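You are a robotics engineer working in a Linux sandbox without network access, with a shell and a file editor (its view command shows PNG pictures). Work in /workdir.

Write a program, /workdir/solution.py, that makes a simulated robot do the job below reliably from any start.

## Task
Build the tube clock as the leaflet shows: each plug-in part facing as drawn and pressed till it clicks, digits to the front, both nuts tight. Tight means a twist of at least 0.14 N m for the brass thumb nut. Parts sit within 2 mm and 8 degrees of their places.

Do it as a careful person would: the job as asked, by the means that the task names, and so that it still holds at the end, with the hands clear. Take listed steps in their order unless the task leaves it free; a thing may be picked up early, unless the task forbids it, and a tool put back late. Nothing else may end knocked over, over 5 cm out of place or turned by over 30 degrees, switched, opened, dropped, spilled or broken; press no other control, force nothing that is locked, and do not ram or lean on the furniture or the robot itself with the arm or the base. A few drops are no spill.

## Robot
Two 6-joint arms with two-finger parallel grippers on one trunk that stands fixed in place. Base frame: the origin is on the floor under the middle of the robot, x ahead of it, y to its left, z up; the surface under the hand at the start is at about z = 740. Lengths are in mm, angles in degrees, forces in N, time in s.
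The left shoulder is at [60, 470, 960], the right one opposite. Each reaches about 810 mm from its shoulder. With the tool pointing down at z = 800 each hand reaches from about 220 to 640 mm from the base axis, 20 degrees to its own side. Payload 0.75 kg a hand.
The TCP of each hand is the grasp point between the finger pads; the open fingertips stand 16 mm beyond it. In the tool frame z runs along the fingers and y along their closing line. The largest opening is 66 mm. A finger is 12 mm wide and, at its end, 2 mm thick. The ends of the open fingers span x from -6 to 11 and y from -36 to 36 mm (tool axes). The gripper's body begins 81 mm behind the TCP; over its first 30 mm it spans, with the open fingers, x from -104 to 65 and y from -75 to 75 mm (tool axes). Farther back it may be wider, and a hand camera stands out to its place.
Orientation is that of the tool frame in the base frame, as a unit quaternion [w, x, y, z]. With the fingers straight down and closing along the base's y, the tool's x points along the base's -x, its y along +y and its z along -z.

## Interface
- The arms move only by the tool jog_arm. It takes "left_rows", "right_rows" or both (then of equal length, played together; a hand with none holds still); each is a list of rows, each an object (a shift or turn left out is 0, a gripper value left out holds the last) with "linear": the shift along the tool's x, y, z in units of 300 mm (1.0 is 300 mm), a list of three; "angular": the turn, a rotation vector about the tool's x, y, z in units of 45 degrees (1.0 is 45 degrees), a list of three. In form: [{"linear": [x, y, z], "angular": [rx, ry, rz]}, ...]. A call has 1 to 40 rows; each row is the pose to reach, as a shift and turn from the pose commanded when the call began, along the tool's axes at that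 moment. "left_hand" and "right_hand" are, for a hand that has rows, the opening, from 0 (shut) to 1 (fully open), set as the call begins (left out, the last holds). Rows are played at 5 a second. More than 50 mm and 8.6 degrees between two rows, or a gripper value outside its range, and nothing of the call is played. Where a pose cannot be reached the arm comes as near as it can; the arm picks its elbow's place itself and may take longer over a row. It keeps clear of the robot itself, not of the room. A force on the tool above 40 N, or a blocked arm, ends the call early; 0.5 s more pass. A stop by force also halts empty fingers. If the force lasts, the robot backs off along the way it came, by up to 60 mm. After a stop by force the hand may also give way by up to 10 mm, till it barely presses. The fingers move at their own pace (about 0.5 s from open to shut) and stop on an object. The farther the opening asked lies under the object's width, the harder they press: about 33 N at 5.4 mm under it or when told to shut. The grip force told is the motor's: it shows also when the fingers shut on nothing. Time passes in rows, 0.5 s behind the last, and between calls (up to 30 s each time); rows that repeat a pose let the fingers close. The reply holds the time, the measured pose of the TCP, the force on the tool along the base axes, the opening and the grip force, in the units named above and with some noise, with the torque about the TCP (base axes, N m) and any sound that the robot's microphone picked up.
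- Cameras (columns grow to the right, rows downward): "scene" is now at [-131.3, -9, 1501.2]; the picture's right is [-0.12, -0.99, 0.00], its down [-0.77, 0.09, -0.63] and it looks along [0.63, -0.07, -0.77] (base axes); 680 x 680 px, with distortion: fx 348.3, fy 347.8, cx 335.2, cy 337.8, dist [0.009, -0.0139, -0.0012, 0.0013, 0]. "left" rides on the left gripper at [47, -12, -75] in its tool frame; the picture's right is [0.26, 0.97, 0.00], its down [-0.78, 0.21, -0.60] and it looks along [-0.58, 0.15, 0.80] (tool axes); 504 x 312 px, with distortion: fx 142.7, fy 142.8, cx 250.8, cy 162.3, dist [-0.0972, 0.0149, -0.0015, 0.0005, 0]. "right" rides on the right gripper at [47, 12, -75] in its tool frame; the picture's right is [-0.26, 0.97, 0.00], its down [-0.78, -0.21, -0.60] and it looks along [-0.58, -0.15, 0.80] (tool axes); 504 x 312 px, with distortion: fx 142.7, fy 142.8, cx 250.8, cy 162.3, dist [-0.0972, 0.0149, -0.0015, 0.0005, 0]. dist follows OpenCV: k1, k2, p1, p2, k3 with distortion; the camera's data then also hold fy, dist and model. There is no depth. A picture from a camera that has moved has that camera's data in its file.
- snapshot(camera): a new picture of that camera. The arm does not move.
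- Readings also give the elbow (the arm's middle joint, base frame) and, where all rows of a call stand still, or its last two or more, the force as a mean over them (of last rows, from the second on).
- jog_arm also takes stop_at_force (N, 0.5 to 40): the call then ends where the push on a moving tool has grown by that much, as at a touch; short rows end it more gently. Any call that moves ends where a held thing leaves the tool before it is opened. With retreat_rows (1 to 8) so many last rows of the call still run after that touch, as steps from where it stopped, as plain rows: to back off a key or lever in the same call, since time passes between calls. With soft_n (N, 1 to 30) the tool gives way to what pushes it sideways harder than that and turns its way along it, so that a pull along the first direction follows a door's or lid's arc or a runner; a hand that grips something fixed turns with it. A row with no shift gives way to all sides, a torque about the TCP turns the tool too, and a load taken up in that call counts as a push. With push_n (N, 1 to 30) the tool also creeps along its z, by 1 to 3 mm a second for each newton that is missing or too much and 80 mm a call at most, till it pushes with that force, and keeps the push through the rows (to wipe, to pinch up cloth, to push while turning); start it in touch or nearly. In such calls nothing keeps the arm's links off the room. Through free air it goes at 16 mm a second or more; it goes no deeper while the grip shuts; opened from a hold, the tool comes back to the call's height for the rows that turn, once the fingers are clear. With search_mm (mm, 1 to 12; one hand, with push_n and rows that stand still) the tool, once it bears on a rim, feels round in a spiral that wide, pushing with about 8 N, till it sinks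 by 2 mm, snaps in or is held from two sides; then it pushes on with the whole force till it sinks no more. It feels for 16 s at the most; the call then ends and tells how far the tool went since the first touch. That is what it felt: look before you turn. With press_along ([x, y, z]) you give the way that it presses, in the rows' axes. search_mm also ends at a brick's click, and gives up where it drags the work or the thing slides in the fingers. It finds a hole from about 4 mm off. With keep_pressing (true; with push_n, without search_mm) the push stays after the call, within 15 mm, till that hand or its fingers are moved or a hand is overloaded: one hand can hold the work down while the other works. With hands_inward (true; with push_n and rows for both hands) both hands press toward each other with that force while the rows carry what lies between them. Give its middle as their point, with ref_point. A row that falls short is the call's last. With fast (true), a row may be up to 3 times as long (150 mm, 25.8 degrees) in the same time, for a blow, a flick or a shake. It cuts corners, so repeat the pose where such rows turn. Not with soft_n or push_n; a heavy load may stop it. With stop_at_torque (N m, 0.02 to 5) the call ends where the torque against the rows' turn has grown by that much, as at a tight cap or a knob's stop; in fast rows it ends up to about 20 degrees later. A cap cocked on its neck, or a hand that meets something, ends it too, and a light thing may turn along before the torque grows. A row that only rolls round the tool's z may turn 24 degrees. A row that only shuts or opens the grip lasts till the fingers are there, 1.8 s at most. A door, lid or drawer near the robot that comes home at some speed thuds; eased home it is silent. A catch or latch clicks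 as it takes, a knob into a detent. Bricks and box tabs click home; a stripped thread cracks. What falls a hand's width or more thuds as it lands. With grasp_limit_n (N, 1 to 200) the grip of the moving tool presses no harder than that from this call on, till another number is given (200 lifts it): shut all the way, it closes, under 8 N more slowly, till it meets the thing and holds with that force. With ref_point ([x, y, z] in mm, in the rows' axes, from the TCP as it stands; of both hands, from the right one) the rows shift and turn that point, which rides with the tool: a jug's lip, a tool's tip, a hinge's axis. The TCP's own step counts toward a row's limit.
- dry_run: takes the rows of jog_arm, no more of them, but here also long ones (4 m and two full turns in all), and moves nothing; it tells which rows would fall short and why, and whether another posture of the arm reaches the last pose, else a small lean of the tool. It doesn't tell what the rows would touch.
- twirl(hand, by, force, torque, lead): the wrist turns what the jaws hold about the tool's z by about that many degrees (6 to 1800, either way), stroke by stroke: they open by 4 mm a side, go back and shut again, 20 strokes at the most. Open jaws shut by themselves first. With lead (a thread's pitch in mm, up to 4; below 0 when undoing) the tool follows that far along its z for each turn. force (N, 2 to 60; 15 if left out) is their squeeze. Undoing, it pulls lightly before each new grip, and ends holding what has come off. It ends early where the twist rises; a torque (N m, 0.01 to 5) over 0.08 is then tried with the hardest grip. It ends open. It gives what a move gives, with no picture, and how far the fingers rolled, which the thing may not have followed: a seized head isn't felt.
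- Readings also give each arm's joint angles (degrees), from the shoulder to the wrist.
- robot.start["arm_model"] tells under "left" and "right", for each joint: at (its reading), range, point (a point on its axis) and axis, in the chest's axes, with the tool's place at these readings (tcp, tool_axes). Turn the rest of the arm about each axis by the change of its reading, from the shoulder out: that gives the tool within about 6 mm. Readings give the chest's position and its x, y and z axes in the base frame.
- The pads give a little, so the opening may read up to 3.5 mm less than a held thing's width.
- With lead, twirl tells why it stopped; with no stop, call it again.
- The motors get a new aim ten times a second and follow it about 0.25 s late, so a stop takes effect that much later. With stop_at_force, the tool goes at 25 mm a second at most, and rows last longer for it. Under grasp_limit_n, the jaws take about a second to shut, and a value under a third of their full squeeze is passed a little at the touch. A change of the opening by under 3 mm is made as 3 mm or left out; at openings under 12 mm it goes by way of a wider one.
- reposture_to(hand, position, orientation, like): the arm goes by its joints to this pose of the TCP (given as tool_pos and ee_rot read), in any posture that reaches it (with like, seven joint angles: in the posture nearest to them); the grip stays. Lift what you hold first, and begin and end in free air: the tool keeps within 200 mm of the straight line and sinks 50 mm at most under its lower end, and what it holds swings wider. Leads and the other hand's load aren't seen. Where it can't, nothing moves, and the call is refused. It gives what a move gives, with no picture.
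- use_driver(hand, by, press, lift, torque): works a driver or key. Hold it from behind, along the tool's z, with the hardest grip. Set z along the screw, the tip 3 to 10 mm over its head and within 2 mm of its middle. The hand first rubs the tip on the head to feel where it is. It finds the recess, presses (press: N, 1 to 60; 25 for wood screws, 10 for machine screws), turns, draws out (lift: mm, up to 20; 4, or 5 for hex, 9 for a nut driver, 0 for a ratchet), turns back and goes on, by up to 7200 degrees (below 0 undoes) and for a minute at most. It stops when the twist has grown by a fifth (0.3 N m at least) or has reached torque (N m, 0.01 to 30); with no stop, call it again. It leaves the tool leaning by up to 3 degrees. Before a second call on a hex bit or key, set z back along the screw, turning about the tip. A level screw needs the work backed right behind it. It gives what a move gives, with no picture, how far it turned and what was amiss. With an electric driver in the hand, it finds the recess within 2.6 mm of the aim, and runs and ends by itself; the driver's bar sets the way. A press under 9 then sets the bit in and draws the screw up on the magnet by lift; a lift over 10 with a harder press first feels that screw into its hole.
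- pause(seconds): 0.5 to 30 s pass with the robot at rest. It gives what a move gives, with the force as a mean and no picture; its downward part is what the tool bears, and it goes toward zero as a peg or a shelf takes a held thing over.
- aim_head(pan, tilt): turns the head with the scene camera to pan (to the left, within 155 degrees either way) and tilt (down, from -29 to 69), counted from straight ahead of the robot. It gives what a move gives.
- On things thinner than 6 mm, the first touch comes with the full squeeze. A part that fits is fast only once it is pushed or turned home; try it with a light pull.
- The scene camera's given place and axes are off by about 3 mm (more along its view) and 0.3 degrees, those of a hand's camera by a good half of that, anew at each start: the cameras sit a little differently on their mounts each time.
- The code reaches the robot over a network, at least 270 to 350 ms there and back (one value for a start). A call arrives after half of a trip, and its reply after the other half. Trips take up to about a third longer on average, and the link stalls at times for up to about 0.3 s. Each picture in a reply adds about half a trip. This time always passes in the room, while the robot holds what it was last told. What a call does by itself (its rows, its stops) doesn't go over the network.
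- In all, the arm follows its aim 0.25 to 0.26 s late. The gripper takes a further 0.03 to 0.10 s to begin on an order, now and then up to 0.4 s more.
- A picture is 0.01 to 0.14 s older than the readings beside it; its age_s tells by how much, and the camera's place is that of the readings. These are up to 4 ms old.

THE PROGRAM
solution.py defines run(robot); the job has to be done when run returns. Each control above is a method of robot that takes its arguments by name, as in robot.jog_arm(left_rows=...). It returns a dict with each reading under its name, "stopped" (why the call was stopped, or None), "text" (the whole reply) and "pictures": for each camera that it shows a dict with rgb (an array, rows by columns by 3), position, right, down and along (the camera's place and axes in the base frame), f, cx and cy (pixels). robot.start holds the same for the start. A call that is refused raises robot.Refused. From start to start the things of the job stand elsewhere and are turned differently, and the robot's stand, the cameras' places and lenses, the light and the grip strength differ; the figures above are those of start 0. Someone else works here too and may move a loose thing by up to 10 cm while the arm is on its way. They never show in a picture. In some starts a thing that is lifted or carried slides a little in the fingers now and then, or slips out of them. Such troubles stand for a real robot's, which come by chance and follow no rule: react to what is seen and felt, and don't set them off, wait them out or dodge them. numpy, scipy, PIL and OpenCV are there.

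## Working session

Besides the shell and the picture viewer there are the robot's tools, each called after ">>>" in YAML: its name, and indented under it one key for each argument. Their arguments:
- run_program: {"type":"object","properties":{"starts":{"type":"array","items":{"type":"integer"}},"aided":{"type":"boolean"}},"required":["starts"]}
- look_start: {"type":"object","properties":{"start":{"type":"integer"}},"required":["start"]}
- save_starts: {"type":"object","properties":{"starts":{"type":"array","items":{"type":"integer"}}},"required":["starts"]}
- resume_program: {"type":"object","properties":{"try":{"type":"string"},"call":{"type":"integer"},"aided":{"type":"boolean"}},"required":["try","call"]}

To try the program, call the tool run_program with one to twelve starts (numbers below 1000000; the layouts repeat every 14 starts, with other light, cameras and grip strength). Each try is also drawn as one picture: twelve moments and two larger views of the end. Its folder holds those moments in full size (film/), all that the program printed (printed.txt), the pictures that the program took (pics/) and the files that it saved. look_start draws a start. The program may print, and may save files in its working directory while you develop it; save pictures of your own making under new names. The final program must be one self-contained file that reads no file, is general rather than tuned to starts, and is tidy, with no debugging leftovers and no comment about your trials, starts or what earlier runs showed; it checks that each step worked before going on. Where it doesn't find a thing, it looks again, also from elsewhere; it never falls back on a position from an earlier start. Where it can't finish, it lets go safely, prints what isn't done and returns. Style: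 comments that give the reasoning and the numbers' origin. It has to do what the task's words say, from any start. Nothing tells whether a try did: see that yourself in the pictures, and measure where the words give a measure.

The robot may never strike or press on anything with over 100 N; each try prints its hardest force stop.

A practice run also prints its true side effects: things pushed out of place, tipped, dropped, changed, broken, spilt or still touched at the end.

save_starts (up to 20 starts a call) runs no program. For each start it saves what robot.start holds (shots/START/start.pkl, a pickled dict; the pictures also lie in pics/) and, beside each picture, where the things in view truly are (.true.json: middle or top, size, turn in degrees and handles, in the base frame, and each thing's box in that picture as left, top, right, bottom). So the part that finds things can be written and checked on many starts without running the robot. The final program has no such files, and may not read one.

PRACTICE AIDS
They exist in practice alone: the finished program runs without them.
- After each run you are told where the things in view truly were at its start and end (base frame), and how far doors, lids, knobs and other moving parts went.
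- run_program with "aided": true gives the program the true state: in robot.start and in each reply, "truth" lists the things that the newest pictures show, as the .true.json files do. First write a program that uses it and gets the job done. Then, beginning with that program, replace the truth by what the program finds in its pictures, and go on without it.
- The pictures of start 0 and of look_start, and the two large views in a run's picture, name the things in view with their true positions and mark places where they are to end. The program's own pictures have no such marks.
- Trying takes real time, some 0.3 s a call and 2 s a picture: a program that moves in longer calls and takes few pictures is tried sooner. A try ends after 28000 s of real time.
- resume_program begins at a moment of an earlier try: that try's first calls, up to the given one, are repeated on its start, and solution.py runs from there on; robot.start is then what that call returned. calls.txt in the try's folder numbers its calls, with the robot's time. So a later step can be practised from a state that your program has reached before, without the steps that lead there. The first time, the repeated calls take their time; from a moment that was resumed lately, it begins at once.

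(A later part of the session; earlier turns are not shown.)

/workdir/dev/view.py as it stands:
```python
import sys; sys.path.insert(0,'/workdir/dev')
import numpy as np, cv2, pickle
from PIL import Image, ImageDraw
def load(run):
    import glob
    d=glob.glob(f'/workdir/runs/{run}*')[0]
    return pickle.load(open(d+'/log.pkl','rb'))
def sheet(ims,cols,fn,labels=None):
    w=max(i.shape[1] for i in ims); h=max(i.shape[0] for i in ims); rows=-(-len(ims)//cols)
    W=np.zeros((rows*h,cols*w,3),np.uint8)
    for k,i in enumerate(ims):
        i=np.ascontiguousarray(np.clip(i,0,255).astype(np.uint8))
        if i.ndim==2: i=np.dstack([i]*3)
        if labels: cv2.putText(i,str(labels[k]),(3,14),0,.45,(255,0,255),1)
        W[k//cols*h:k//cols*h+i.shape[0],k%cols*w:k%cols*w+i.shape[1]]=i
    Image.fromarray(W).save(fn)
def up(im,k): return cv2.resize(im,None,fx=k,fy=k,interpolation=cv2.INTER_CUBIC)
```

```bash
cd /workdir; cat src/e_arm.py; cat dev/common.py; cat dev/e2.py
```

```text
# ----------------------------------------------------------------------------
# The arms.
# ----------------------------------------------------------------------------

# Link lengths as robot.start["arm_model"] gives them.
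UPPER_ARM, FOREARM, HAND = np.array([59.55, 0.0, 300.0]), 300.0, 199.7
TOOL_DOWN = np.diag([-1.0, 1.0, -1.0])


def quaternion_axes(quaternion):
    w, x, y, z = quaternion
    return Rotation.from_quat([x, y, z, w]).as_matrix()


def camera_pose(picture):
    left, _, right = np.linalg.svd(np.stack([picture["right"], picture["down"], picture["along"]], 1))
    return pose(picture["position"], left @ right)


class Kinematics:
    """An arm's six joints, counted about the base's z or y when all stand at 0."""

    def __init__(self, shoulder):
        self.shoulder = np.asarray(shoulder, float)

    def chain(self, joints):
        """The tool's pose and its Jacobian (mm and degrees for a degree)."""
        axes, place, lines = np.eye(3), self.shoulder, []
        for angle, axis, link in zip(joints, (Z, Y, Y, Z, Y, Z), (0 * Z, UPPER_ARM, FOREARM * Z, 0 * Z, 0 * Z, HAND * Z)):
            lines.append((axes @ axis, place))
            axes = axes @ turn(axis * angle)
            place = place + axes @ link
        directions, points = np.array(lines).transpose(1, 0, 2)
        return pose(place, axes), np.c_[np.radians(np.cross(directions, place - points)), directions].T

    def forward(self, joints):
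        return self.chain(joints)[0]

    def inverse(self, tool):
        """The joints for a pose with the elbow up and the wrist bent down, or None beyond reach."""
        wrist = tool[:3, 3] - HAND * tool[:3, 2] - self.shoulder
        out, far, upper = np.hypot(*wrist[:2]), norm(wrist), norm(UPPER_ARM)
        cosine = (upper ** 2 + far ** 2 - FOREARM ** 2) / (2 * upper * far)
        if abs(cosine) >= 1:
            return None
        waist = np.degrees(np.arctan2(wrist[1], wrist[0]))
        first = np.arctan2(out, wrist[2]) - np.arccos(cosine)
        second = np.degrees(np.arctan2(out - upper * np.sin(first), wrist[2] - upper * np.cos(first)))
        shoulder = np.degrees(first - np.arctan2(UPPER_ARM[0], UPPER_ARM[2]))
        rest = (turn(Z * waist) @ turn(Y * second)).T @ tool[:3, :3]
        roll, bend, spin = np.degrees([np.arctan2(rest[1, 2], rest[0, 2]), np.arccos(np.clip(rest[2, 2], -1, 1)),
                                       np.arctan2(rest[2, 1], -rest[2, 0])])
        return np.array([waist, shoulder, second - shoulder, roll, bend, spin])


class Arm(Kinematics):
    def __init__(self, link, side):
        model = link.robot.start["arm_model"][side]
        super().__init__(np.add(link.robot.start["chest position"], model["point"][1]))
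        self.link, self.side = link, side
        self.signs = np.ones(6) if side == "right" else np.array([-1.0, 1, 1, -1, 1, -1])
        self.offsets = np.zeros(6)
        self.read(link.robot.start)
        self.order = self.joints.copy()
        self.slack = np.array([0.2, 0.7, 0.55, 0.8, 0.3, 0.45])
        self.unsure = np.array([np.diag([0.3, 0.3 * slack]) ** 2 for slack in self.slack])
        link.arms.append(self)

    def read(self, reply):
        """The joint readings are rounded to 0.1 degrees, a millimetre at the tool; the pose sharpens them."""
        joints = np.delete(reply[self.side + "_joint angles"], 2) * self.signs
        told = pose(reply[self.side + "_tool_pos"], quaternion_axes(reply[self.side + "_ee_rot"]))
        tool, jacobian = self.chain(joints)
        weights = 1 / np.array([0.1, 0.1, 0.1, 0.05, 0.05, 0.05])
        rows = np.vstack([jacobian * weights[:, None], np.eye(6) / 0.04])
        self.joints = joints + np.linalg.lstsq(rows, np.r_[gap(told, tool) * weights, np.zeros(6)], rcond=None)[0]
        self.told = told
        self.force = np.array(reply[self.side + "_wrist_force"], float)
        self.opening = float(reply[self.side + "_opening"])

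    @property
    def tool(self):
        return self.forward(self.joints + self.offsets)

    def solve(self, tool):
        joints = self.inverse(tool)
        return None if joints is None else joints - self.offsets

    def play(self, orders, **options):
        """Sends a list of joint orders as rows.  Gives the last reply."""
        steps, last = [], self.order
        for order in orders:
            step = gap(self.forward(order), self.forward(last))
            count = int(max(norm(step[:3]) / 44, norm(step[3:]) / 7.8)) + 1
            steps += [last + (order - last) * (k + 1) / count for k in range(count)]
            last = order
        for first in range(0, len(steps), 40):
            part, back = steps[first:first + 40], inv(self.forward(self.order))
            moves = [back @ self.forward(order) for order in part]
            rows = [{"linear": (move[:3, 3] / 300).tolist(), "angular": (turn_of(move) / 45).tolist()} for move in moves]
            reply = self.link.call("jog_arm", **{self.side + "_rows": rows}, **options)
            self.order = part[-1]
            if reply["stopped"] or "out of reach" in reply["text"]:
                self.order = self.joints.copy()
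                break
        return reply

    def follow(self, path, hold=3, learn=True, **options):
        """Takes the joints along a path, each led by its slack, and then eases them."""
        orders, last, way = [], self.joints, np.zeros(6)
        start = self.joints
        for joints in path:
            moving = np.abs(joints - last) > 0.025
            way = np.where(moving, np.sign(joints - last), way)
            last = np.where(moving, joints, last)
            orders.append(joints + way * self.slack)
        reply = self.play(orders + orders[-1:] * hold + [path[-1]], **options)
        if learn and not reply["stopped"]:
            self.learn(path[-1] - self.joints, way, np.abs(path[-1] - start))
        return reply

    def learn(self, short, way, travel):
        for k in range(6):
            self.unsure[k] += np.diag([0.03 + 0.02 * travel[1:3].max(), 0.02 + 0.004 * travel[1:3].max()]) ** 2
            if way[k]:
                effect = np.array([1.0, way[k]])
                gain = self.unsure[k] @ effect / (effect @ self.unsure[k] @ effect + 0.05 ** 2)
                self.order[k] -= gain[0] * short[k]
                self.slack[k] = np.clip(self.slack[k] + gain[1] * short[k], 0.05, 2.5)
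                self.unsure[k] -= np.outer(gain, effect @ self.unsure[k])

    def line(self, target, pace=30.0):
        """Joint positions along the straight way to a pose."""
        start, goal = self.tool, self.solve(target)
        spin = goal[5] - self.joints[5]
        step = gap(target @ pose(axes=turn(-Z * spin)), start)
        count = int(max(norm(step[:3]) / pace, norm(step[3:]) / 5, abs(spin) / 6.5)) + 1
        path = []
        for k in range(1, count):
            joints = self.solve(nudged(start, step * k / count) @ pose(axes=turn(Z * spin * k / count)))
            even = self.joints + (goal - self.joints) * k / count
            if joints is None:
                joints = even
            joints[5] = even[5] + wrap(joints[5] - even[5])
            path.append(joints)
        return path + [goal]

    def move(self, target, pace=30.0, **options):
        return self.follow(self.line(target, pace), **options)


class Link:
    def __init__(self, robot):
        self.robot, self.arms = robot, []

    def call(self, name, **arguments):
        reply = getattr(self.robot, name)(**arguments)
        if "left_tool_pos" in reply:
            for arm in self.arms:
                arm.read(reply)
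        return reply

import sys; sys.path.insert(0,'/workdir/dev')
from view import *
import glob,json,os
from scipy.spatial.transform import Rotation
for _f in sorted(glob.glob('/workdir/src/[a-z]_*.py')): exec(compile(open(_f).read(),_f,'exec'))
np.set_printoptions(suppress=True,precision=2,linewidth=200)
def q2R(q): return Rotation.from_quat([q[1],q[2],q[3],q[0]]).as_matrix()
def campose(p):
    u,_,v=np.linalg.svd(np.stack([p['right'],p['down'],p['along']],1)); return pose(p['position'],u@v)
def start(i): return pickle.load(open(f'/workdir/shots/{i}/start.pkl','rb'))
def run(robot):
    np.set_printoptions(suppress=True,precision=2,linewidth=200)
    f=open('out.txt','w')
    link=Link(robot); L=Arm(link,'left'); R=Arm(link,'right'); rng=np.random.default_rng(0)
    for A,p in ((R,(330,-60,840)),(L,(330,150,860))):
        T=pose(p,TOOL_DOWN); A.move(T); print('big',gap(A.tool,T),file=f)
        E=[]
        for i in range(10):
            T=nudged(T,np.r_[rng.normal(size=3)*rng.choice([1,3,8]),rng.normal(size=3)*.5]); e=[]
            for k in range(3):
                A.move(T); e.append(gap(A.tool,T))
            E.append(e); print(np.array(e)[:,:3].ravel(),A.slack,file=f)
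        print(np.sqrt((np.array(E)[2:]**2).mean(0)),file=f)
        for i in range(3):
            link.call('pause',seconds=1); print('creep',gap(A.tool,T),file=f)
        A.move(shifted(T,[0,np.sign(p[1])*200,50]))
    f.close()
```

```bash
cd /workdir; cat dev/view.py; cat dev/basefit.py | head -80; cat dev/basefit2.py | head -60; cat dev/shape.py; cat dev/lib0.py
```

```text
import sys; sys.path.insert(0,'/workdir/dev')
import numpy as np, cv2, pickle
from PIL import Image, ImageDraw
def load(run):
    import glob
    d=glob.glob(f'/workdir/runs/{run}*')[0]
    return pickle.load(open(d+'/log.pkl','rb'))
def sheet(ims,cols,fn,labels=None):
    w=max(i.shape[1] for i in ims); h=max(i.shape[0] for i in ims); rows=-(-len(ims)//cols)
    W=np.zeros((rows*h,cols*w,3),np.uint8)
    for k,i in enumerate(ims):
        i=np.ascontiguousarray(np.clip(i,0,255).astype(np.uint8))
        if i.ndim==2: i=np.dstack([i]*3)
        if labels: cv2.putText(i,str(labels[k]),(3,14),0,.45,(255,0,255),1)
        W[k//cols*h:k//cols*h+i.shape[0],k%cols*w:k%cols*w+i.shape[1]]=i
    Image.fromarray(W).save(fn)
def up(im,k): return cv2.resize(im,None,fx=k,fy=k,interpolation=cv2.INTER_CUBIC)
from common import *
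P0=dict(wood=11.,pcb=12.,px=107,py=32,r1=13.5,r2=47,r3=74,ry=-14,ro=12.6,ri=9.2,rh=20,sy=18,cx=-54,rx=0,bx=42,zx=72,sh=15,
 cl=18.5,cw=8.5,rl=15.5,rw=9.5,bl=10.5,bw=9.5,zr=6.5,wall=2.,dot=-69,dr=3,yx=-6.5,yl=6.5,yw=6.5,sx=39.5,sr=6,stx=100,sty=4.5,str=2.5,pad=5.5,wl=110,ww=35,rb=19)
def base_model(p):
    g=lambda k:p[k]; z=p['pcb']; w=p['wall']; sy=p['sy']
    M=[Solid((0,0,p['wl'],p['ww']),0,p['wood'],'walnut'),Solid((0,0,p['px'],p['py']),p['wood'],z,'board')]
    for x in ('r1','r2','r3'):
        for s in (1,-1):
            M.append(Solid((s*p[x],p['ry'],p['ro']),p['rb'],p['rh'],'ring','ring',[(s*p[x],p['ry'],p['ri'])]))
            M.append(Solid((s*p[x],p['ry'],p['ro']),z,p['rb'],'ring wall','ring wall',[(s*p[x],p['ry'],p['ri'])]))
            M.append(Solid((s*p[x],p['ry'],p['pad']+.8),z,z+.1,'pads',holes=[(s*p[x],p['ry'],p['pad']-.8)]))
    for x,l,ww,c in (('cx','cl','cw','black'),('rx','rl','rw','red'),('bx','bl','bw','blue')):
        M.append(Solid((p[x],sy,p[l]+w,p[ww]+w),z,p['sh'],c,holes=[(p[x],sy,p[l],p[ww])]))
    M.append(Solid((p['zx'],sy,p['zr']+w),z,p['sh'],'black',holes=[(p['zx'],sy,p['zr'])]))
    M+=[Solid((p['dot'],sy,p['dr']),z,z+.1,'white'),Solid((p['yx'],sy,p['yl'],p['yw']),z,z+.1,'yellow'),Solid((p['sx'],sy,p['sr']),z,z+.1,'silver')]
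    M+=[Solid((s*p['stx'],p['sty'],p['str']),z,49,'brass') for s in (1,-1)]
    return M
def calviews():
    L=load('006_start3'); S=[o for o in L if o['tag']=='cal']
    x,keys,cams=pickle.load(open('/workdir/dev/fing.pkl','rb')); D=x[9:].reshape(-1,3)
    V=[]; lens=Lens(list(S[0]['pics'].values())[0])
    for o in S:
        side=o['arm'][0]; p=o['pics'][side]; d=D[keys.index((3,side))]; mount=shifted(cams[3,side],d)
        tool=campose(p)@inv(cams[3,side])
        V.append((side,tool,mount,o['read'],Shot(p['rgb'],lens,tool@mount,finger_mask(lens,mount,66))))
    return V
if __name__=='__main__':
    V=calviews(); M=base_model(P0); B=level(342,34,740,-97); out=[]; ims=[]
    for i,(side,tool,mount,rd,sh) in enumerate(V):
        t=time.time()
        s,F=slide(sh,M,B,30,1.5); m=fit(sh,M,F,[10,10,10,5,5,5],(3,1.5,.7,0),rounds=5)
        out.append(m.frame)
        e=B@inv(m.frame)@tool
        print(i,side,round(s,2),round(m.score,2),round(m.shown,2),gap(e,tool),np.sqrt(np.diag(np.linalg.inv(m.sure))),round(time.time()-t,2))
        if i in (0,4,34,37):
            ims+=[up(m.image,3),up(m.drawn,3)]
    pickle.dump(out,open('basefit.pkl','wb')); sheet(ims,2,'/workdir/v/a.png')
from basefit import *
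from shape import optimise
P0.update(ro2=11.,rc=18.,ri=9.,ch=1.,sc=14.,wood=10.5,pz=0.1,thr=38.)
def base_model(p):
    z=p['pcb']; w=p['wall']; sy=p['sy']
    M=[Solid((0,0,p['wl'],p['ww']),0,p['wood'],'walnut'),Solid((0,0,p['px'],p['py']),p['wood'],z,'board')]
    for x in ('r1','r2','r3'):
        for s in (1,-1):
            c=(s*p[x],p['ry'])
            M.append(Solid((*c,p['ro']),p['rh']-.3,p['rh'],'ring','ring',[(*c,p['ro2'])]))
            M.append(Solid((*c,p['ro']),z,p['rh']-.3,'ring','ring wall',[(*c,p['ro2'])],'ring'))
            M.append(Solid((*c,p['ro2']+.1),z,p['rc'],'lead','ring wall',[(*c,p['ri'])]))
            M.append(Solid((*c,p['pad']+.8),z,z+.1,'pads',holes=[(*c,p['pad']-.8)]))
    for x,l,ww,c in (('cx','cl','cw','black'),('rx','rl','rw','red'),('bx','bl','bw','blue')):
        M.append(Solid((p[x],sy,p[l]+w,p[ww]+w),z,p['sh'],c,holes=[(p[x],sy,p[l],p[ww])]))
    M.append(Solid((p['zx'],sy,p['zr']+w),z,p['sh'],'black',holes=[(p['zx'],sy,p['zr'])]))
    M+=[Solid((p['dot'],sy,p['dr']),z,z+.1,'white'),Solid((p['yx'],sy,p['yl'],p['yw']),z,z+.1,'yellow'),Solid((p['sx'],sy,p['sr']),z,z+.1,'silver')]
    M+=[Solid((s*p['stx'],p['sty'],p['str']),z,p['thr'],'brass') for s in (1,-1)]
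    M+=[Solid((s*p['stx'],p['sty'],p['str']),p['thr'],p['top'],'gold') for s in (1,-1)]
    return M
PAINTS['lead']=(220,215,205); P0['top']=49.; P0['rc']=18.5
if __name__=='__main__':
    V=calviews(); F=pickle.load(open('basefit.pkl','rb')); idx=[0,1,2,3,4,5,6,7,9,12,30,31,32,34,35,36,37,40,42]
    free=[k for k in P0 if k not in ('wl','pcb','rb','ch','sc','pz')]
    P,F=optimise(base_model,P0,free,[V[i][4] for i in idx],[F[i] for i in idx],iters=4)
    pickle.dump(P,open('baseP.pkl','wb'))
from common import *
def optimise(build,P,free,views,poses,iters=3,doubt=(10,10,10,5,5,5),h=.25,sig=2.0,priors=None,verbose=True):
    P=dict(P); P0=dict(P); poses=list(poses); priors=priors or list(poses); pull=np.diag(1/np.square(np.array(doubt,float)))
    for it in range(iters):
        n=len(free); H=np.eye(n)/sig**2; g=np.array([P0[k]-P[k] for k in free])/sig**2; keep=[]; sc=[]
        Ms=[(build({**P,k:P[k]+h}),build({**P,k:P[k]-h})) for k in free]; M=build(P)
        for sh,F,pr in zip(views,poses,priors):
            m=Match(sh,M,F); used=m.weight>0; sc.append(m.score)
            def dr(M,F): return m.edges(Match(sh,M,F,window=m.window).drawn)[used].ravel()
            J=[(dr(a,F)-dr(b,F))/(2*h) for a,b in Ms]
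            for k in range(6):
                st=np.zeros(6); st[k]=h*(1 if k<3 else 60/np.ptp(corners_of(M),axis=0).max())
                J.append((dr(M,nudged(F,st))-dr(M,nudged(F,-st)))/(2*st[k]))
            J=np.array(J).T; size=blur((m.error**2).sum(-1),1.)[used]/3
            w=np.repeat(1/(max(np.median(size),2)+.25*size),3)/8
            A=(J*w[:,None]).T@J; b=(J*w[:,None]).T@m.error[used].ravel()
            A[n:,n:]+=pull; b[n:]-=pull@gap(F,pr)
            Ai=np.linalg.inv(A[n:,n:]); H+=A[:n,:n]-A[:n,n:]@Ai@A[n:,:n]; g+=b[:n]-A[:n,n:]@Ai@b[n:]; keep.append((Ai,A[n:,:n],b[n:]))
        d=np.clip(np.linalg.solve(H,g),-1,1)
        for k,v in zip(free,d): P[k]+=v
        poses=[nudged(F,Ai@(b-B@d)) for F,(Ai,B,b) in zip(poses,keep)]
        if verbose: print('score',round(np.mean(sc),3),'step',abs(d).max().round(2),flush=True)
    sd=np.sqrt(np.diag(np.linalg.inv(H)))
    print({k:round(float(P[k]),2) for k in free}); print('sd>0.1',{k:round(float(s),2) for k,s in zip(free,sd) if s>.1})
    return P,poses
import numpy as np, cv2, time, pickle, os
from scipy.spatial.transform import Rotation as Rot
np.set_printoptions(suppress=True,precision=2,linewidth=200)
def q2R(q): return Rot.from_quat([q[1],q[2],q[3],q[0]]).as_matrix()
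def R2q(R):
    q=Rot.from_matrix(R).as_quat(); return [float(q[3]),float(q[0]),float(q[1]),float(q[2])]
def Rz(d): return Rot.from_euler('z',d,degrees=True).as_matrix()
def Ry(d): return Rot.from_euler('y',d,degrees=True).as_matrix()
def Rx(d): return Rot.from_euler('x',d,degrees=True).as_matrix()
def rv(R): return Rot.from_matrix(R).as_rotvec(degrees=True)
def RV(w): return Rot.from_rotvec(w,degrees=True).as_matrix()
DOWN=np.diag([-1.,1,-1])
def down(yaw,tilt=0): return Rz(yaw)@Ry(-tilt)@DOWN
SH={'left':np.array([60,470,960.]),'right':np.array([60,-470,960.])}
UP=np.hypot(300,60); UA=np.degrees(np.arctan2(60,300)); FORE=300.; HAND=199.8
def fk(side,q):
    s=-1 if side=='left' else 1
    A=Rz(s*q[0])@Ry(q[1]); p=SH[side]+A@[60,0,300]
    A=A@Ry(q[3]); p=p+A@[0,0,FORE]
    A=A@Rz(s*q[4])@Ry(q[5])@Rz(s*q[6]); p=p+A@[0,0,HAND]
    return p,A
def ik(side,p,R,near=None):
    s=-1 if side=='left' else 1
    w=np.asarray(p)-R[:,2]*HAND-SH[side]; q1=np.degrees(np.arctan2(w[1],w[0])); r=np.hypot(w[0],w[1]); d=np.linalg.norm(w)
    c=(UP**2+d*d-FORE**2)/(2*UP*d)
    if abs(c)>1: return None
    a=np.degrees(np.arctan2(r,w[2])-np.arccos(c)); e=UP*np.array([np.sin(np.radians(a)),np.cos(np.radians(a))])
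    f=np.degrees(np.arctan2(r-e[0],w[2]-e[1])); q2=a-UA
    M=(Rz(q1)@Ry(f)).T@R
    q6=np.degrees(np.arccos(M[2,2])); q5=np.degrees(np.arctan2(M[1,2],M[0,2])); q7=np.degrees(np.arctan2(M[2,1],-M[2,0]))
    return np.array([s*q1,q2,0,f-q2,s*q5,q6,s*q7])
def reach(side,p,R):
    q=ik(side,p,R); return q is not None and q[1]<68 and q[3]>16 and abs(q[4])<100 and 8<q[5]<122 and abs(q[6])<170
LOG=[]
def log(o,tag=None):
    LOG.append({k:v for k,v in o.items() if k!='pictures'}|{'tag':tag,'pics':o.get('pictures',{})})
class Arm:
    def __init__(s,robot,side):
        s.r=robot; s.side=side; s.read(robot.start); s.cp=s.p.copy(); s.cR=s.R.copy()
    def read(s,o):
        s.o=o; s.p=np.array(o[s.side+'_tool_pos'],float); s.R=q2R(o[s.side+'_ee_rot'])
        s.F=np.array(o[s.side+'_wrist_force']); s.open=o[s.side+'_opening']; s.q=o[s.side+'_joint angles']
        log(o)
    def rows(s,p,R,step=40,ang=8,hold=0):
        d=s.cR.T@(np.array(p,float)-s.cp); w=rv(s.cR.T@R)
        n=max(1,int(np.ceil(max(np.linalg.norm(d)/step,np.linalg.norm(w)/ang))))
        return [{'linear':list(map(float,d*min(i+1,n)/n/300)),'angular':list(map(float,w*min(i+1,n)/n/45))} for i in range(n+hold)]
    def go(s,p,R=None,step=40,hand=None,hold=0,quiet=False,**kw):
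        R=s.cR if R is None else R
        a={s.side+'_rows':s.rows(p,R,step,hold=hold)}
        if hand is not None: a[s.side+'_hand']=hand
        o=s.r.jog_arm(**a,**kw); s.read(o); s.cp=np.array(p,float); s.cR=R
        extra=[l for l in o['text'].split('\n') if l.split(':')[0] not in o and 'joints allow' not in l]
        if not quiet: print(s.side,'go',np.round(p,1),'err',np.round(s.p-s.cp,1),np.round(rv(s.R@s.cR.T),1),'F',s.F,'open',s.open,'t',o['t'],o['stopped'],extra)
        if o['stopped'] or 'out of reach' in o['text']: s.cp=s.p.copy(); s.cR=s.R.copy()
        return o
    def snap(s,tag=None,cam=None):
        o=s.r.snapshot(camera=cam or s.side); log(o,tag); LOG[-1]['arm']=(s.side,s.p,s.R,s.open); return o
def dump(): pickle.dump(LOG,open('log.pkl','wb'))
```

View /workdir/start0/pics/000_scene.png

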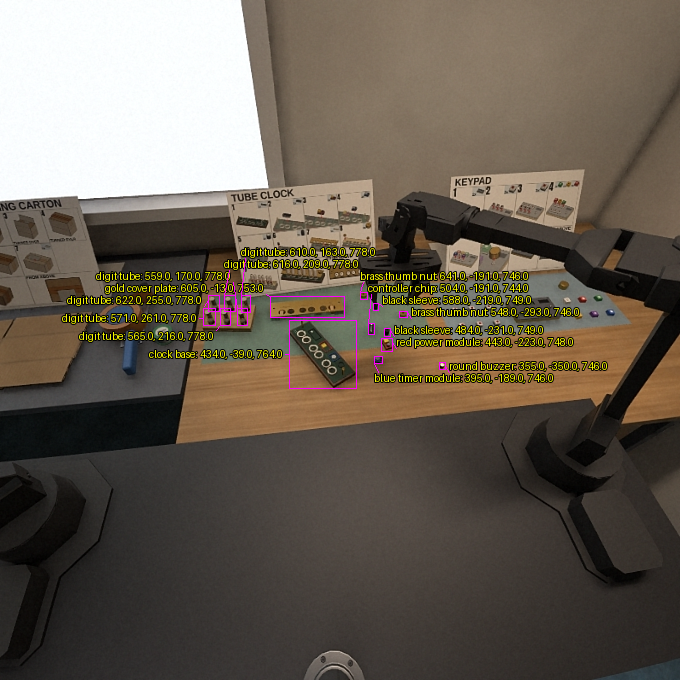

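```bash
cd /workdir; cat dev/fingers2.py; cat dev/kin2.py; cat shots/3/pics/000_scene.true.json | head -c 3000; ls shots/3 shots/3/pics; ls v
```

```text
from common import *
from scipy.optimize import least_squares
from scipy.ndimage import map_coordinates
L=load('007'); S=[o for o in L if o['tag'] and o['tag'][0]=='fing']
lens=Lens(S[0]['pics']['right'])
views=[]; cams={}
for i in range(14):
    s=start(i)
    for side in ('left','right'):
        T=pose(s[side+'_tool_pos'],q2R(s[side+'_ee_rot'])); p=s['pictures'][side]
        cams[i,side]=inv(T)@campose(p); views.append(((i,side),66,p['rgb']))
for k in range(6):
    views.append(((3,'right'),S[k]['arm'][3],np.maximum(S[k]['pics']['right']['rgb'],S[k+6]['pics']['right']['rgb'])))
keys=list(cams)
print('given mean',[ (s,np.mean([cams[k][:3,3] for k in keys if k[1]==s],0),np.std([cams[k][:3,3] for k in keys if k[1]==s],0)) for s in ('left','right')])
# lines: x,y at z=16 and z=-20
x=np.r_[[-4,.5,-20,5],[6.5,2.5,12,8],1.0,np.zeros(len(keys)*3)]
def line(x,k,z):
    a=x[4*k:4*k+4]; t=(16-z)/36; return np.c_[a[0]+(a[2]-a[0])*t,a[1]+(a[3]-a[1])*t,z]
def proj(x,key,op,k,sg,z):
    P=line(x,k,z); P[:,1]=(P[:,1]+op/2*x[8])*sg
    C=shifted(cams[key],x[9+3*keys.index(key):][:3]); return lens.pixels(carry(inv(C),P))
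from scipy.optimize import least_squares
# manual seeds for the near-side ridge from start 3
f=lambda x,y:(150+(x%960+.5)/4-.5,90+(y%640+.5)/4-.5)
seed=[((3,'right'),66,1,1,[f(584,112),f(950,147)]),((3,'right'),66,1,-1,[f(223,203),f(80,277)]),((3,'right'),20,1,1,[f(1411,142),f(1660,195)]),((3,'right'),20,1,-1,[f(1300,173),f(1070,315)]),
((3,'right'),66,0,1,[f(587,160),f(815,600)]),((3,'right'),66,0,-1,[f(242,243),f(203,470)]),((3,'right'),20,0,-1,[f(1315,216),f(1288,630)]),((3,'right'),20,0,1,[f(1442,240),f(1570,630)])]
zz=np.linspace(40,-60,200)
def dist(x,key,op,k,sg,pts):
    P=line(x,k,np.array([16.,-20])); P[:,1]=(P[:,1]+op/2*x[8])*sg
    C=shifted(cams[key],x[9+3*keys.index(key):][:3]); Q=carry(inv(C),P); n=np.cross(Q[0],Q[1]); n/=norm(n)
    return (pts@n)/np.linalg.norm(pts,axis=1)*143
obs=[(a,b,c,d,lens.rays(np.array(e))) for a,b,c,d,e in seed]
def res(x): return np.concatenate([dist(x,*o)*(1 if len(o[4])<3 else .4) for o in obs]+[x[9:]/1.5*.3,[(x[8]-1)*300]])
x=least_squares(res,x).x; print(x[:9],res(x)[:16])
for it,rad in enumerate((7,4,2.5,2.5)):
    obs=[]
    for key,op,rgb in views:
        g=blur(rgb.astype('f4').mean(2),.7)
        for k in (0,1):
            for sg in (1,-1):
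                near=(sg>0)==(key[1]=='right')
                if k==0 and near and op<19: continue
                if k==0 and op<5: continue
                z=np.linspace(10,-20,16) if k==0 else np.linspace(12,-8,12)
                p=proj(x,key,op,k,sg,z); t=p[-1]-p[0]; t/=norm(t); n=np.array([t[1],-t[0]])
                if k==0 and n[0]*sg>0: n=-n
                if k==1 and n[1]>0: n=-n
                s=np.arange(-rad,rad+.01,.1)
                q=p[:,None]+s[None,:,None]*n
                prof=lambda d:map_coordinates(g,[q[...,1]+d*n[1],q[...,0]+d*n[0]],order=3)
                gr=prof(.7)-prof(-.7); j=gr.argmax(1); ok=(gr.max(1)>8)&(j>0)&(j<len(s)-1)
                if ok.sum()>3: obs.append((key,op,k,sg,lens.rays((p+s[j][:,None]*n)[ok])))
    r=least_squares(res,x,loss='soft_l1',f_scale=.1); x=r.x; print(x[:9],np.median(abs(r.fun))/.4)
D=x[9:].reshape(-1,3)
for s in ('left','right'):
    d=np.array([D[i] for i,k in enumerate(keys) if k[1]==s]); g=np.array([cams[k][:3,3] for k in keys if k[1]==s]); print(s,d.mean(0),d.std(0),'true std',(d+g).std(0))
print(D[keys.index((3,'right'))],D[keys.index((3,'left'))])
for o in obs:
    if o[0]==(3,'right'): print(o[1:4],np.round(np.median(dist(x,*o)),2),end='; ')
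pickle.dump((x,keys,cams),open('/workdir/dev/fing.pkl','wb'))
C=shifted(cams[3,'right'],D[keys.index((3,'right'))])
def tri(obs):
    A=[];b=[]
    for op,sg,u,v in obs:
        d=C[:3,:3]@lens.rays([u,v]); o=C[:3,3].copy(); d/=norm(d)
        d[1]*=sg; o[1]=o[1]*sg-op/2
        P=np.eye(3)-np.outer(d,d); A.append(P); b.append(P@o)
    A=np.vstack(A); b=np.concatenate(b); x=np.linalg.lstsq(A,b,rcond=None)[0]; return x,np.abs(A@x-b).max()
print('C',tri([(66,1,*f(584,112)),(66,-1,*f(223,203)),(20,1,*f(1411,142)),(20,-1,*f(1300,173)),(10,1,*f(424,792)),(10,-1,*f(367,806))]))
print('B',tri([(66,1,*f(587,160)),(66,-1,*f(242,243)),(20,-1,*f(1315,216)),(10,-1,*f(381,852))]))
print('A',tri([(66,1,358,249),(66,-1,193,262),(35,1,322,253),(35,-1,218,262),(0,-1,252,262)]))
from common import *
import lib0
from scipy.optimize import least_squares
D=pickle.load(open('kin1.pkl','rb'))
def chain(side,q):
    s=-1 if side=='left' else 1
    ax=[];pt=[];A=np.eye(3);p=lib0.SH[side].copy()
    for k,(a,l) in enumerate(((Z*s,0*Z),(Y,np.array([60,0,300.])),(Y,Z*300),(Z*s,0*Z),(Y,0*Z),(Z*s,Z*199.8))):
        ax.append(A@a); pt.append(p.copy()); A=A@turn(a*q[k]); p=p+A@l
    return pose(p,A),np.array(ax),np.array(pt)
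def feats(side,q):
    T,ax,pt=chain(side,q)
    hand=carry(T,[10,0,-110]); fore=(pt[2]+pt[3])/2; upper=(pt[1]+pt[2])/2
    masses=[(1,upper,.8),(2,fore,.8),(5,hand,.8)]
    return np.array([sum(np.cross(c-pt[j],-Z*m*9.81)@ax[j]/1000 for k,c,m in masses if k>=j) for j in range(6)])
Q=[np.delete(lib0.ik(d[0],d[1][:3,3],d[1][:3,:3]),2) for d in D]
G=[feats(d[0],q) for d,q in zip(D,Q)]
def run(name,use):
    names=['off','sag','mnt','mrot','gain','sgn','link','foot']; size=dict(off=6,sag=6,mnt=3,mrot=3,gain=6,sgn=6,link=3,foot=6); pri=dict(off=4,sag=1,mnt=3,mrot=.5,gain=.03,sgn=1,link=3,foot=2)
    def unpack(x):
        o={};i=4
        for s in ('left','right'):
            for n in names:
                if n in use: o[s,n]=x[i:i+size[n]]*pri[n]; i+=size[n]
                else: o[s,n]=np.zeros(size[n])
        return o
    def res(x,raw=False):
        o=unpack(x); B=level(342+x[0],34+x[1],740,-97+x[2]); R=[]
        for (side,tool,mount,F,sure,sc),q,g in zip(D,Q,G):
            T=chain(side,q+o[side,'off']+o[side,'sag']*g+o[side,'gain']*(q-[55,30,80,0,50,0])+o[side,'sgn']*np.tanh(g/.02))[0]
            T=nudged(T,np.r_[o[side,'foot'][:3],0,0,0])
            T=T@pose(o[side,'mnt'],turn(o[side,'mrot']))
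            cam=tool@mount; S=inv(cam)@F; S[:3,3]*=1+x[3]/100
            Fs=cam@S
            pred=tool@inv(T)@B; e=gap(pred,Fs)
            C=np.linalg.inv(sure)*4+np.diag([.1,.1,.1,.03,.03,.03])**2
            R.append(gap(B@inv(Fs)@tool,T) if raw else np.linalg.solve(np.linalg.cholesky(C),e))
        return np.array(R) if raw else np.r_[np.concatenate(R),x[4:],x[:3]/.3,x[3]]
    n=4+2*sum(size[k] for k in use); r=least_squares(res,np.zeros(n),loss='soft_l1',f_scale=2); o=unpack(r.x); R=res(r.x,True)
    print(name,'cost',round(r.cost),'base',r.x[:4],'rms',R[:30].std(0),R[30:].std(0))
    for s in ('left','right'): print('   ',s,{k:o[s,k] for k in use})
    return R
run('off',['off']); run('off+mnt',['off','mnt','mrot']); run('+sag',['off','mnt','mrot','sag']); run('+gain',['off','mnt','mrot','sag','gain']);R=run('+sgn',['off','mnt','mrot','sag','sgn'])
print(R[::3])
{"time_s": 0.0, "things": [{"name": "clock base", "centre": [342.0, 34.0, 764.0], "size": [220.0, 70.0, 49.0], "yaw": -97.0, "tilt": 0, "foot_top_z": [740.0, 789.0], "box": [234, 339, 321, 370]}, {"name": "gold cover plate", "centre": [581.0, -183.0, 753.0], "size": [216.0, 58.0, 3.0], "yaw": -87.0, "tilt": 0, "foot_top_z": [752.0, 755.0], "box": [303, 263, 375, 290]}, {"name": "black sleeve", "centre": [531.0, -321.0, 749.0], "size": [14.0, 14.0, 19.0], "yaw": -61.0, "tilt": 0, "foot_top_z": [740.0, 759.0], "box": [384, 278, 389, 285]}, {"name": "black sleeve", "centre": [402.0, -107.0, 749.0], "size": [14.0, 14.0, 19.0], "yaw": -158.0, "tilt": 0, "foot_top_z": [740.0, 759.0], "box": [323, 323, 328, 331]}, {"name": "controller chip", "centre": [601.0, -464.0, 744.0], "size": [36.0, 16.0, 8.0], "yaw": -64.0, "tilt": 0, "foot_top_z": [740.0, 748.0], "box": [416, 256, 428, 265]}, {"name": "red power module",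 "centre": [513.0, -164.0, 748.0], "size": [30.0, 18.0, 16.0], "yaw": 82.0, "tilt": 0, "foot_top_z": [740.0, 756.0], "box": [333, 291, 342, 298]}, {"name": "blue timer module", "centre": [401.0, -186.0, 746.0], "size": [20.0, 18.0, 12.0], "yaw": -144.0, "tilt": 0, "foot_top_z": [740.0, 752.0], "box": [349, 318, 359, 327]}, {"name": "brass thumb nut", "centre": [591.0, -337.0, 746.0], "size": [21.0, 21.0, 13.0], "yaw": -116.0, "tilt": 0, "foot_top_z": [740.0, 753.0], "box": [382, 264, 389, 271]}, {"name": "brass thumb nut", "centre": [668.0, -280.0, 746.0], "size": [21.0, 21.0, 13.0], "yaw": -100.0, "tilt": 0, "foot_top_z": [740.0, 753.0], "box": [358, 251, 365, 257]}, {"name": "digit tube", "centre": [472.0, 145.0, 778.0], "size": [19.0, 19.0, 67.0], "yaw": -83.0, "tilt": 0, "foot_top_z": [745.0, 812.0], "box": [224, 307, 235, 324]}, {"name": "digit tube", "centre": [471.0, 99.0, 778.0], "size": [19.0, 19.0, 67.0], "yaw": -105.0, "tilt": 0, "foot_top_z": [745.0, 812.0], "box": [241, 304, 252, 321]}, {"name": "digit tube", "centre": [470.0, 53.0, 778.0], "size": [19.0, 19.0, 67.0], "yaw": -66.0, "tilt": 0, "foot_top_z": [745.0, 812.0], "box": [259, 302, 268, 318]}, {"name": "digit tube", "centre": [524.0, 144.0, 778.0], "size": [19.0, 19.0, 67.0], "yaw": -96.0, "tilt": 0, "foot_top_z": [745.0, 812.0], "box": [226, 294, 235, 310]}, {"name": "digit tube", "centre": [523.0, 98.0, 778.0], "size": [19.0, 19.0, 67.0], "yaw": -79.0, "tilt": 0, "foot_top_z": [745.0, 812.0], "box": [240, 291, 251, 307]}, {"name": "digit tube", "centre": [522.0, 52.0, 778.0], "size": [19.0, 19.0, 67.0], "yaw": -119.0, "tilt": 0, "foot_top_z": [745.0, 812.0], "box": [257, 289, 267, 304]}, {"name": "tube rack", "centre": [497.0, 99.0, 748.0], "size": [136.0, 92.0, 17.0], "yaw": -91.0, "tilt": 0, "foot_top_z":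 [740.0, 757.0], "box": [224, 296, 275, 332]}]}shots/3:
pics
start.pkl

shots/3/pics:
000_left.json
000_left.png
000_left.true.json
000_right.json
000_right.png
000_right.true.json
000_scene.json
000_scene.png
000_scene.true.json
a.png
b.png
c.png
```

```bash
cd /workdir/dev; export OMP_NUM_THREADS=1 OPENBLAS_NUM_THREADS=1; python -c "
from common import *
L=load('004'); S=[o for o in L if o['pics'] and o['tag']]
for i,o in enumerate(S): print(i,o['tag'],list(o['pics']),o.get('arm',[0,0])[1])
ims=[list(o['pics'].values())[0]['rgb'][:312,:504] for o in S]
sheet(ims[:12],3,'/workdir/v/a.png',list(range(12)))
sheet(ims[12:24],3,'/workdir/v/b.png',list(range(12,24)))
"
```

```text
0 ('leaf', 230, -280) ['right'] [ 798.  -279.7  959.1]
1 ('leaf', 230, -180) ['right'] [ 799.5 -179.8  960.4]
2 ('leaf', 140, -280) ['right'] [ 752.4 -281.   861.5]
3 ('leaf', 140, -180) ['right'] [ 754.2 -177.9  883. ]
4 ('leaf', 60, -280) ['right'] [ 711.9 -281.2  795.5]
5 ('leaf', 60, -180) ['right'] [ 712.9 -177.8  813.5]
6 ('black sleeve', -50) ['right'] [ 534.9 -318.6  784.5]
7 ('black sleeve', 0) ['right'] [ 534.  -318.5  782.9]
8 ('black sleeve', 50) ['right'] [ 531.2 -320.2  781.1]
9 ('black sleeve', -50) ['right'] [ 405.2 -105.6  783.4]
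10 ('black sleeve', 0) ['right'] [ 404.8 -107.   781.6]
11 ('black sleeve', 50) ['right'] [ 404.8 -107.   781.2]
12 ('controller chip', -50) ['right'] [ 603.4 -462.8  779.8]
13 ('controller chip', 0) ['right'] [ 601.  -461.2  775.4]
14 ('controller chip', 50) ['right'] [ 602.1 -461.4  775. ]
15 ('red power module', -50) ['right'] [ 515.8 -162.3  784.6]
16 ('red power module', 0) ['right'] [ 514.7 -163.3  781.7]
17 ('red power module', 50) ['right'] [ 513.8 -164.6  779.4]
18 ('blue timer module', -50) ['right'] [ 404.7 -185.4  781.3]
19 ('blue timer module', 0) ['right'] [ 403.6 -185.1  779.6]
20 ('blue timer module', 50) ['right'] [ 403.4 -185.3  779.2]
21 ('brass thumb nut', -50) ['right'] [ 594.6 -336.5  783.1]
22 ('brass thumb nut', 0) ['right'] [ 592.9 -336.6  778.9]
23 ('brass thumb nut', 50) ['right'] [ 592.  -336.2  778.5]
24 ('brass thumb nut', -50) ['right'] [ 669.1 -278.5  781.7]
25 ('brass thumb nut', 0) ['right'] [ 668.7 -278.9  777.7]
26 ('brass thumb nut', 50) ['right'] [ 669.  -279.1  777.2]
27 ('base', 110) ['left'] [344.8 110.4 817.3]
28 ('base', 70) ['left'] [343.7  69.2 817.6]
29 ('base', 30) ['left'] [343.9  29.6 817.1]
30 ('base', -20) ['left'] [344.8 -19.6 817.2]
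31 ('tube', 430, 145) ['left'] [428.  147.4 851.3]
32 ('tube', 430, 100) ['left'] [428.  100.3 851.8]
33 ('tube', 470, 145) ['left'] [469.7 145.9 851.5]
34 ('tube', 470, 100) ['left'] [467.9  99.1 852.2]
35 tube ['left'] [423.5 145.2 803.6]
36 scene ['scene'] [399.5 148.8 891.6]
```

View /workdir/v/a.png

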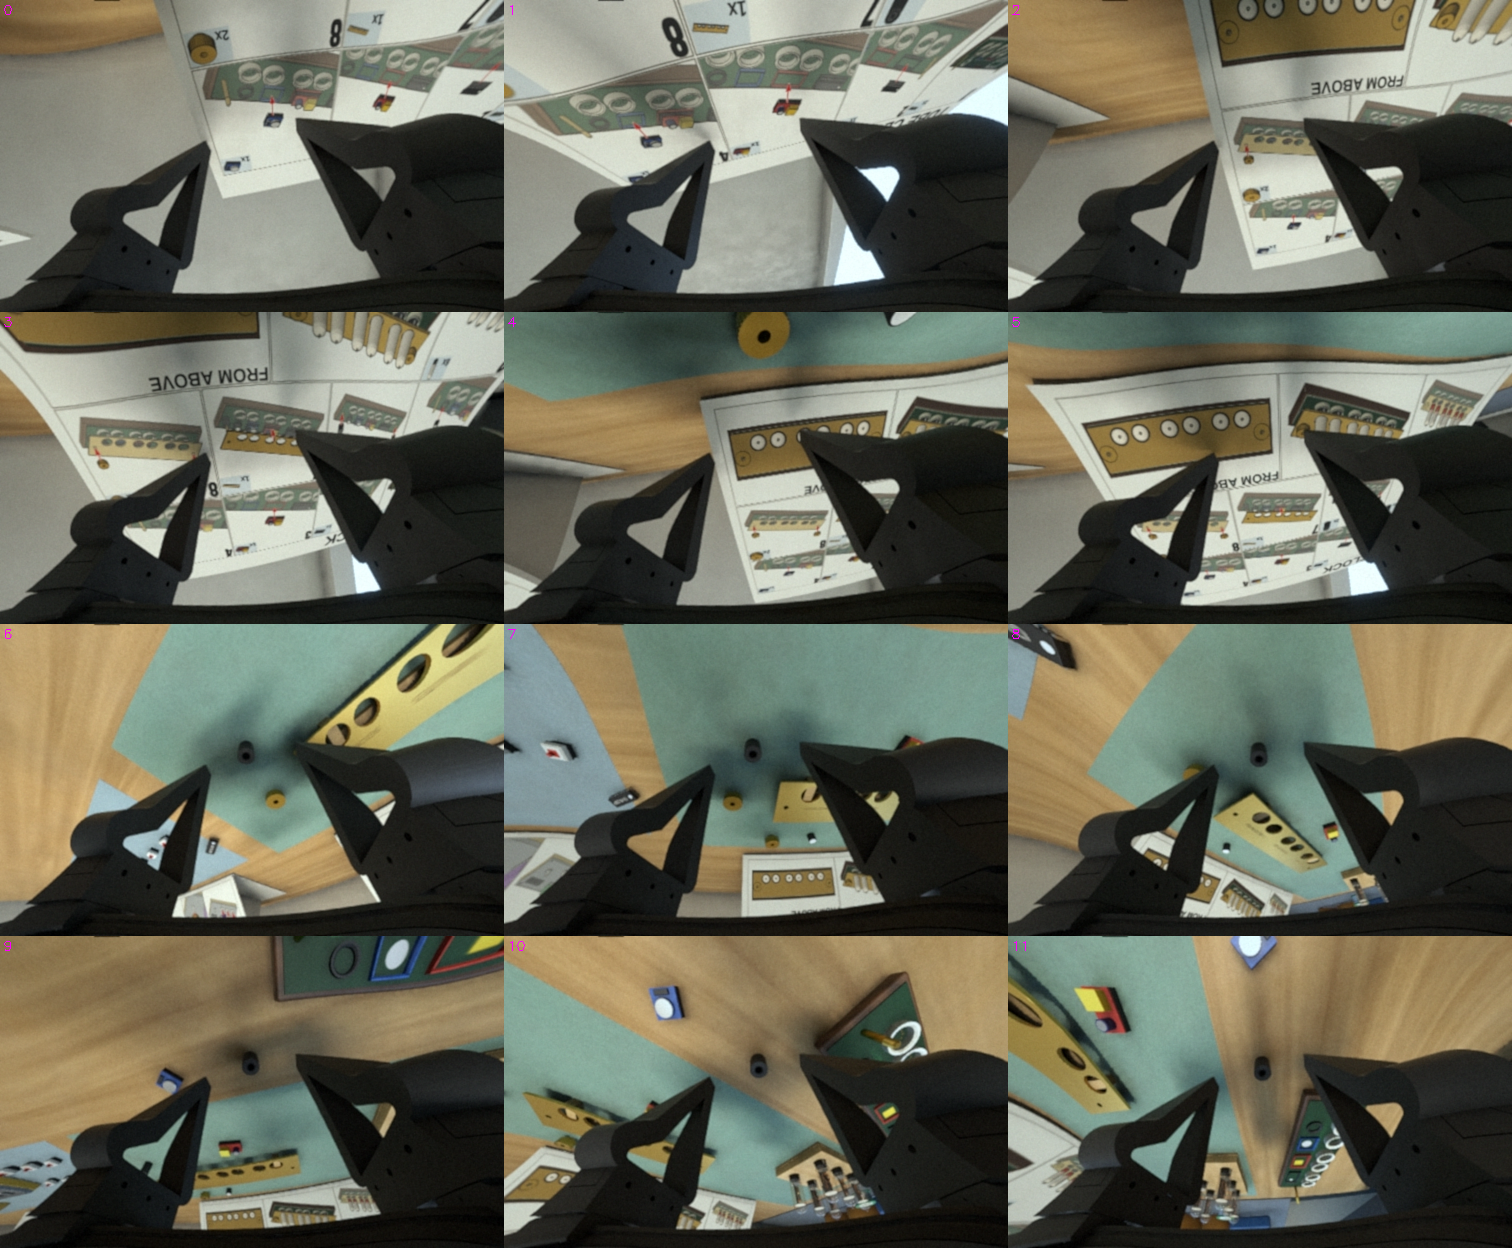

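```bash
cd /workdir/dev; export OMP_NUM_THREADS=1 OPENBLAS_NUM_THREADS=1; python -c "
from common import *
L=load('004'); S=[o for o in L if o['pics'] and o['tag']]
ims=[up(list(S[i]['pics'].values())[0]['rgb'][95:165,210:290],5) for i in (12,13,14,15,16,17,18,19,20,21,7,24)]
sheet(ims,3,'/workdir/v/a.png',list(range(12)))
ims=[list(S[i]['pics'].values())[0]['rgb'] for i in (31,32,33,34,35,28)]
sheet(ims,3,'/workdir/v/b.png',list(range(12)))
"
```

```text
(no output)
```

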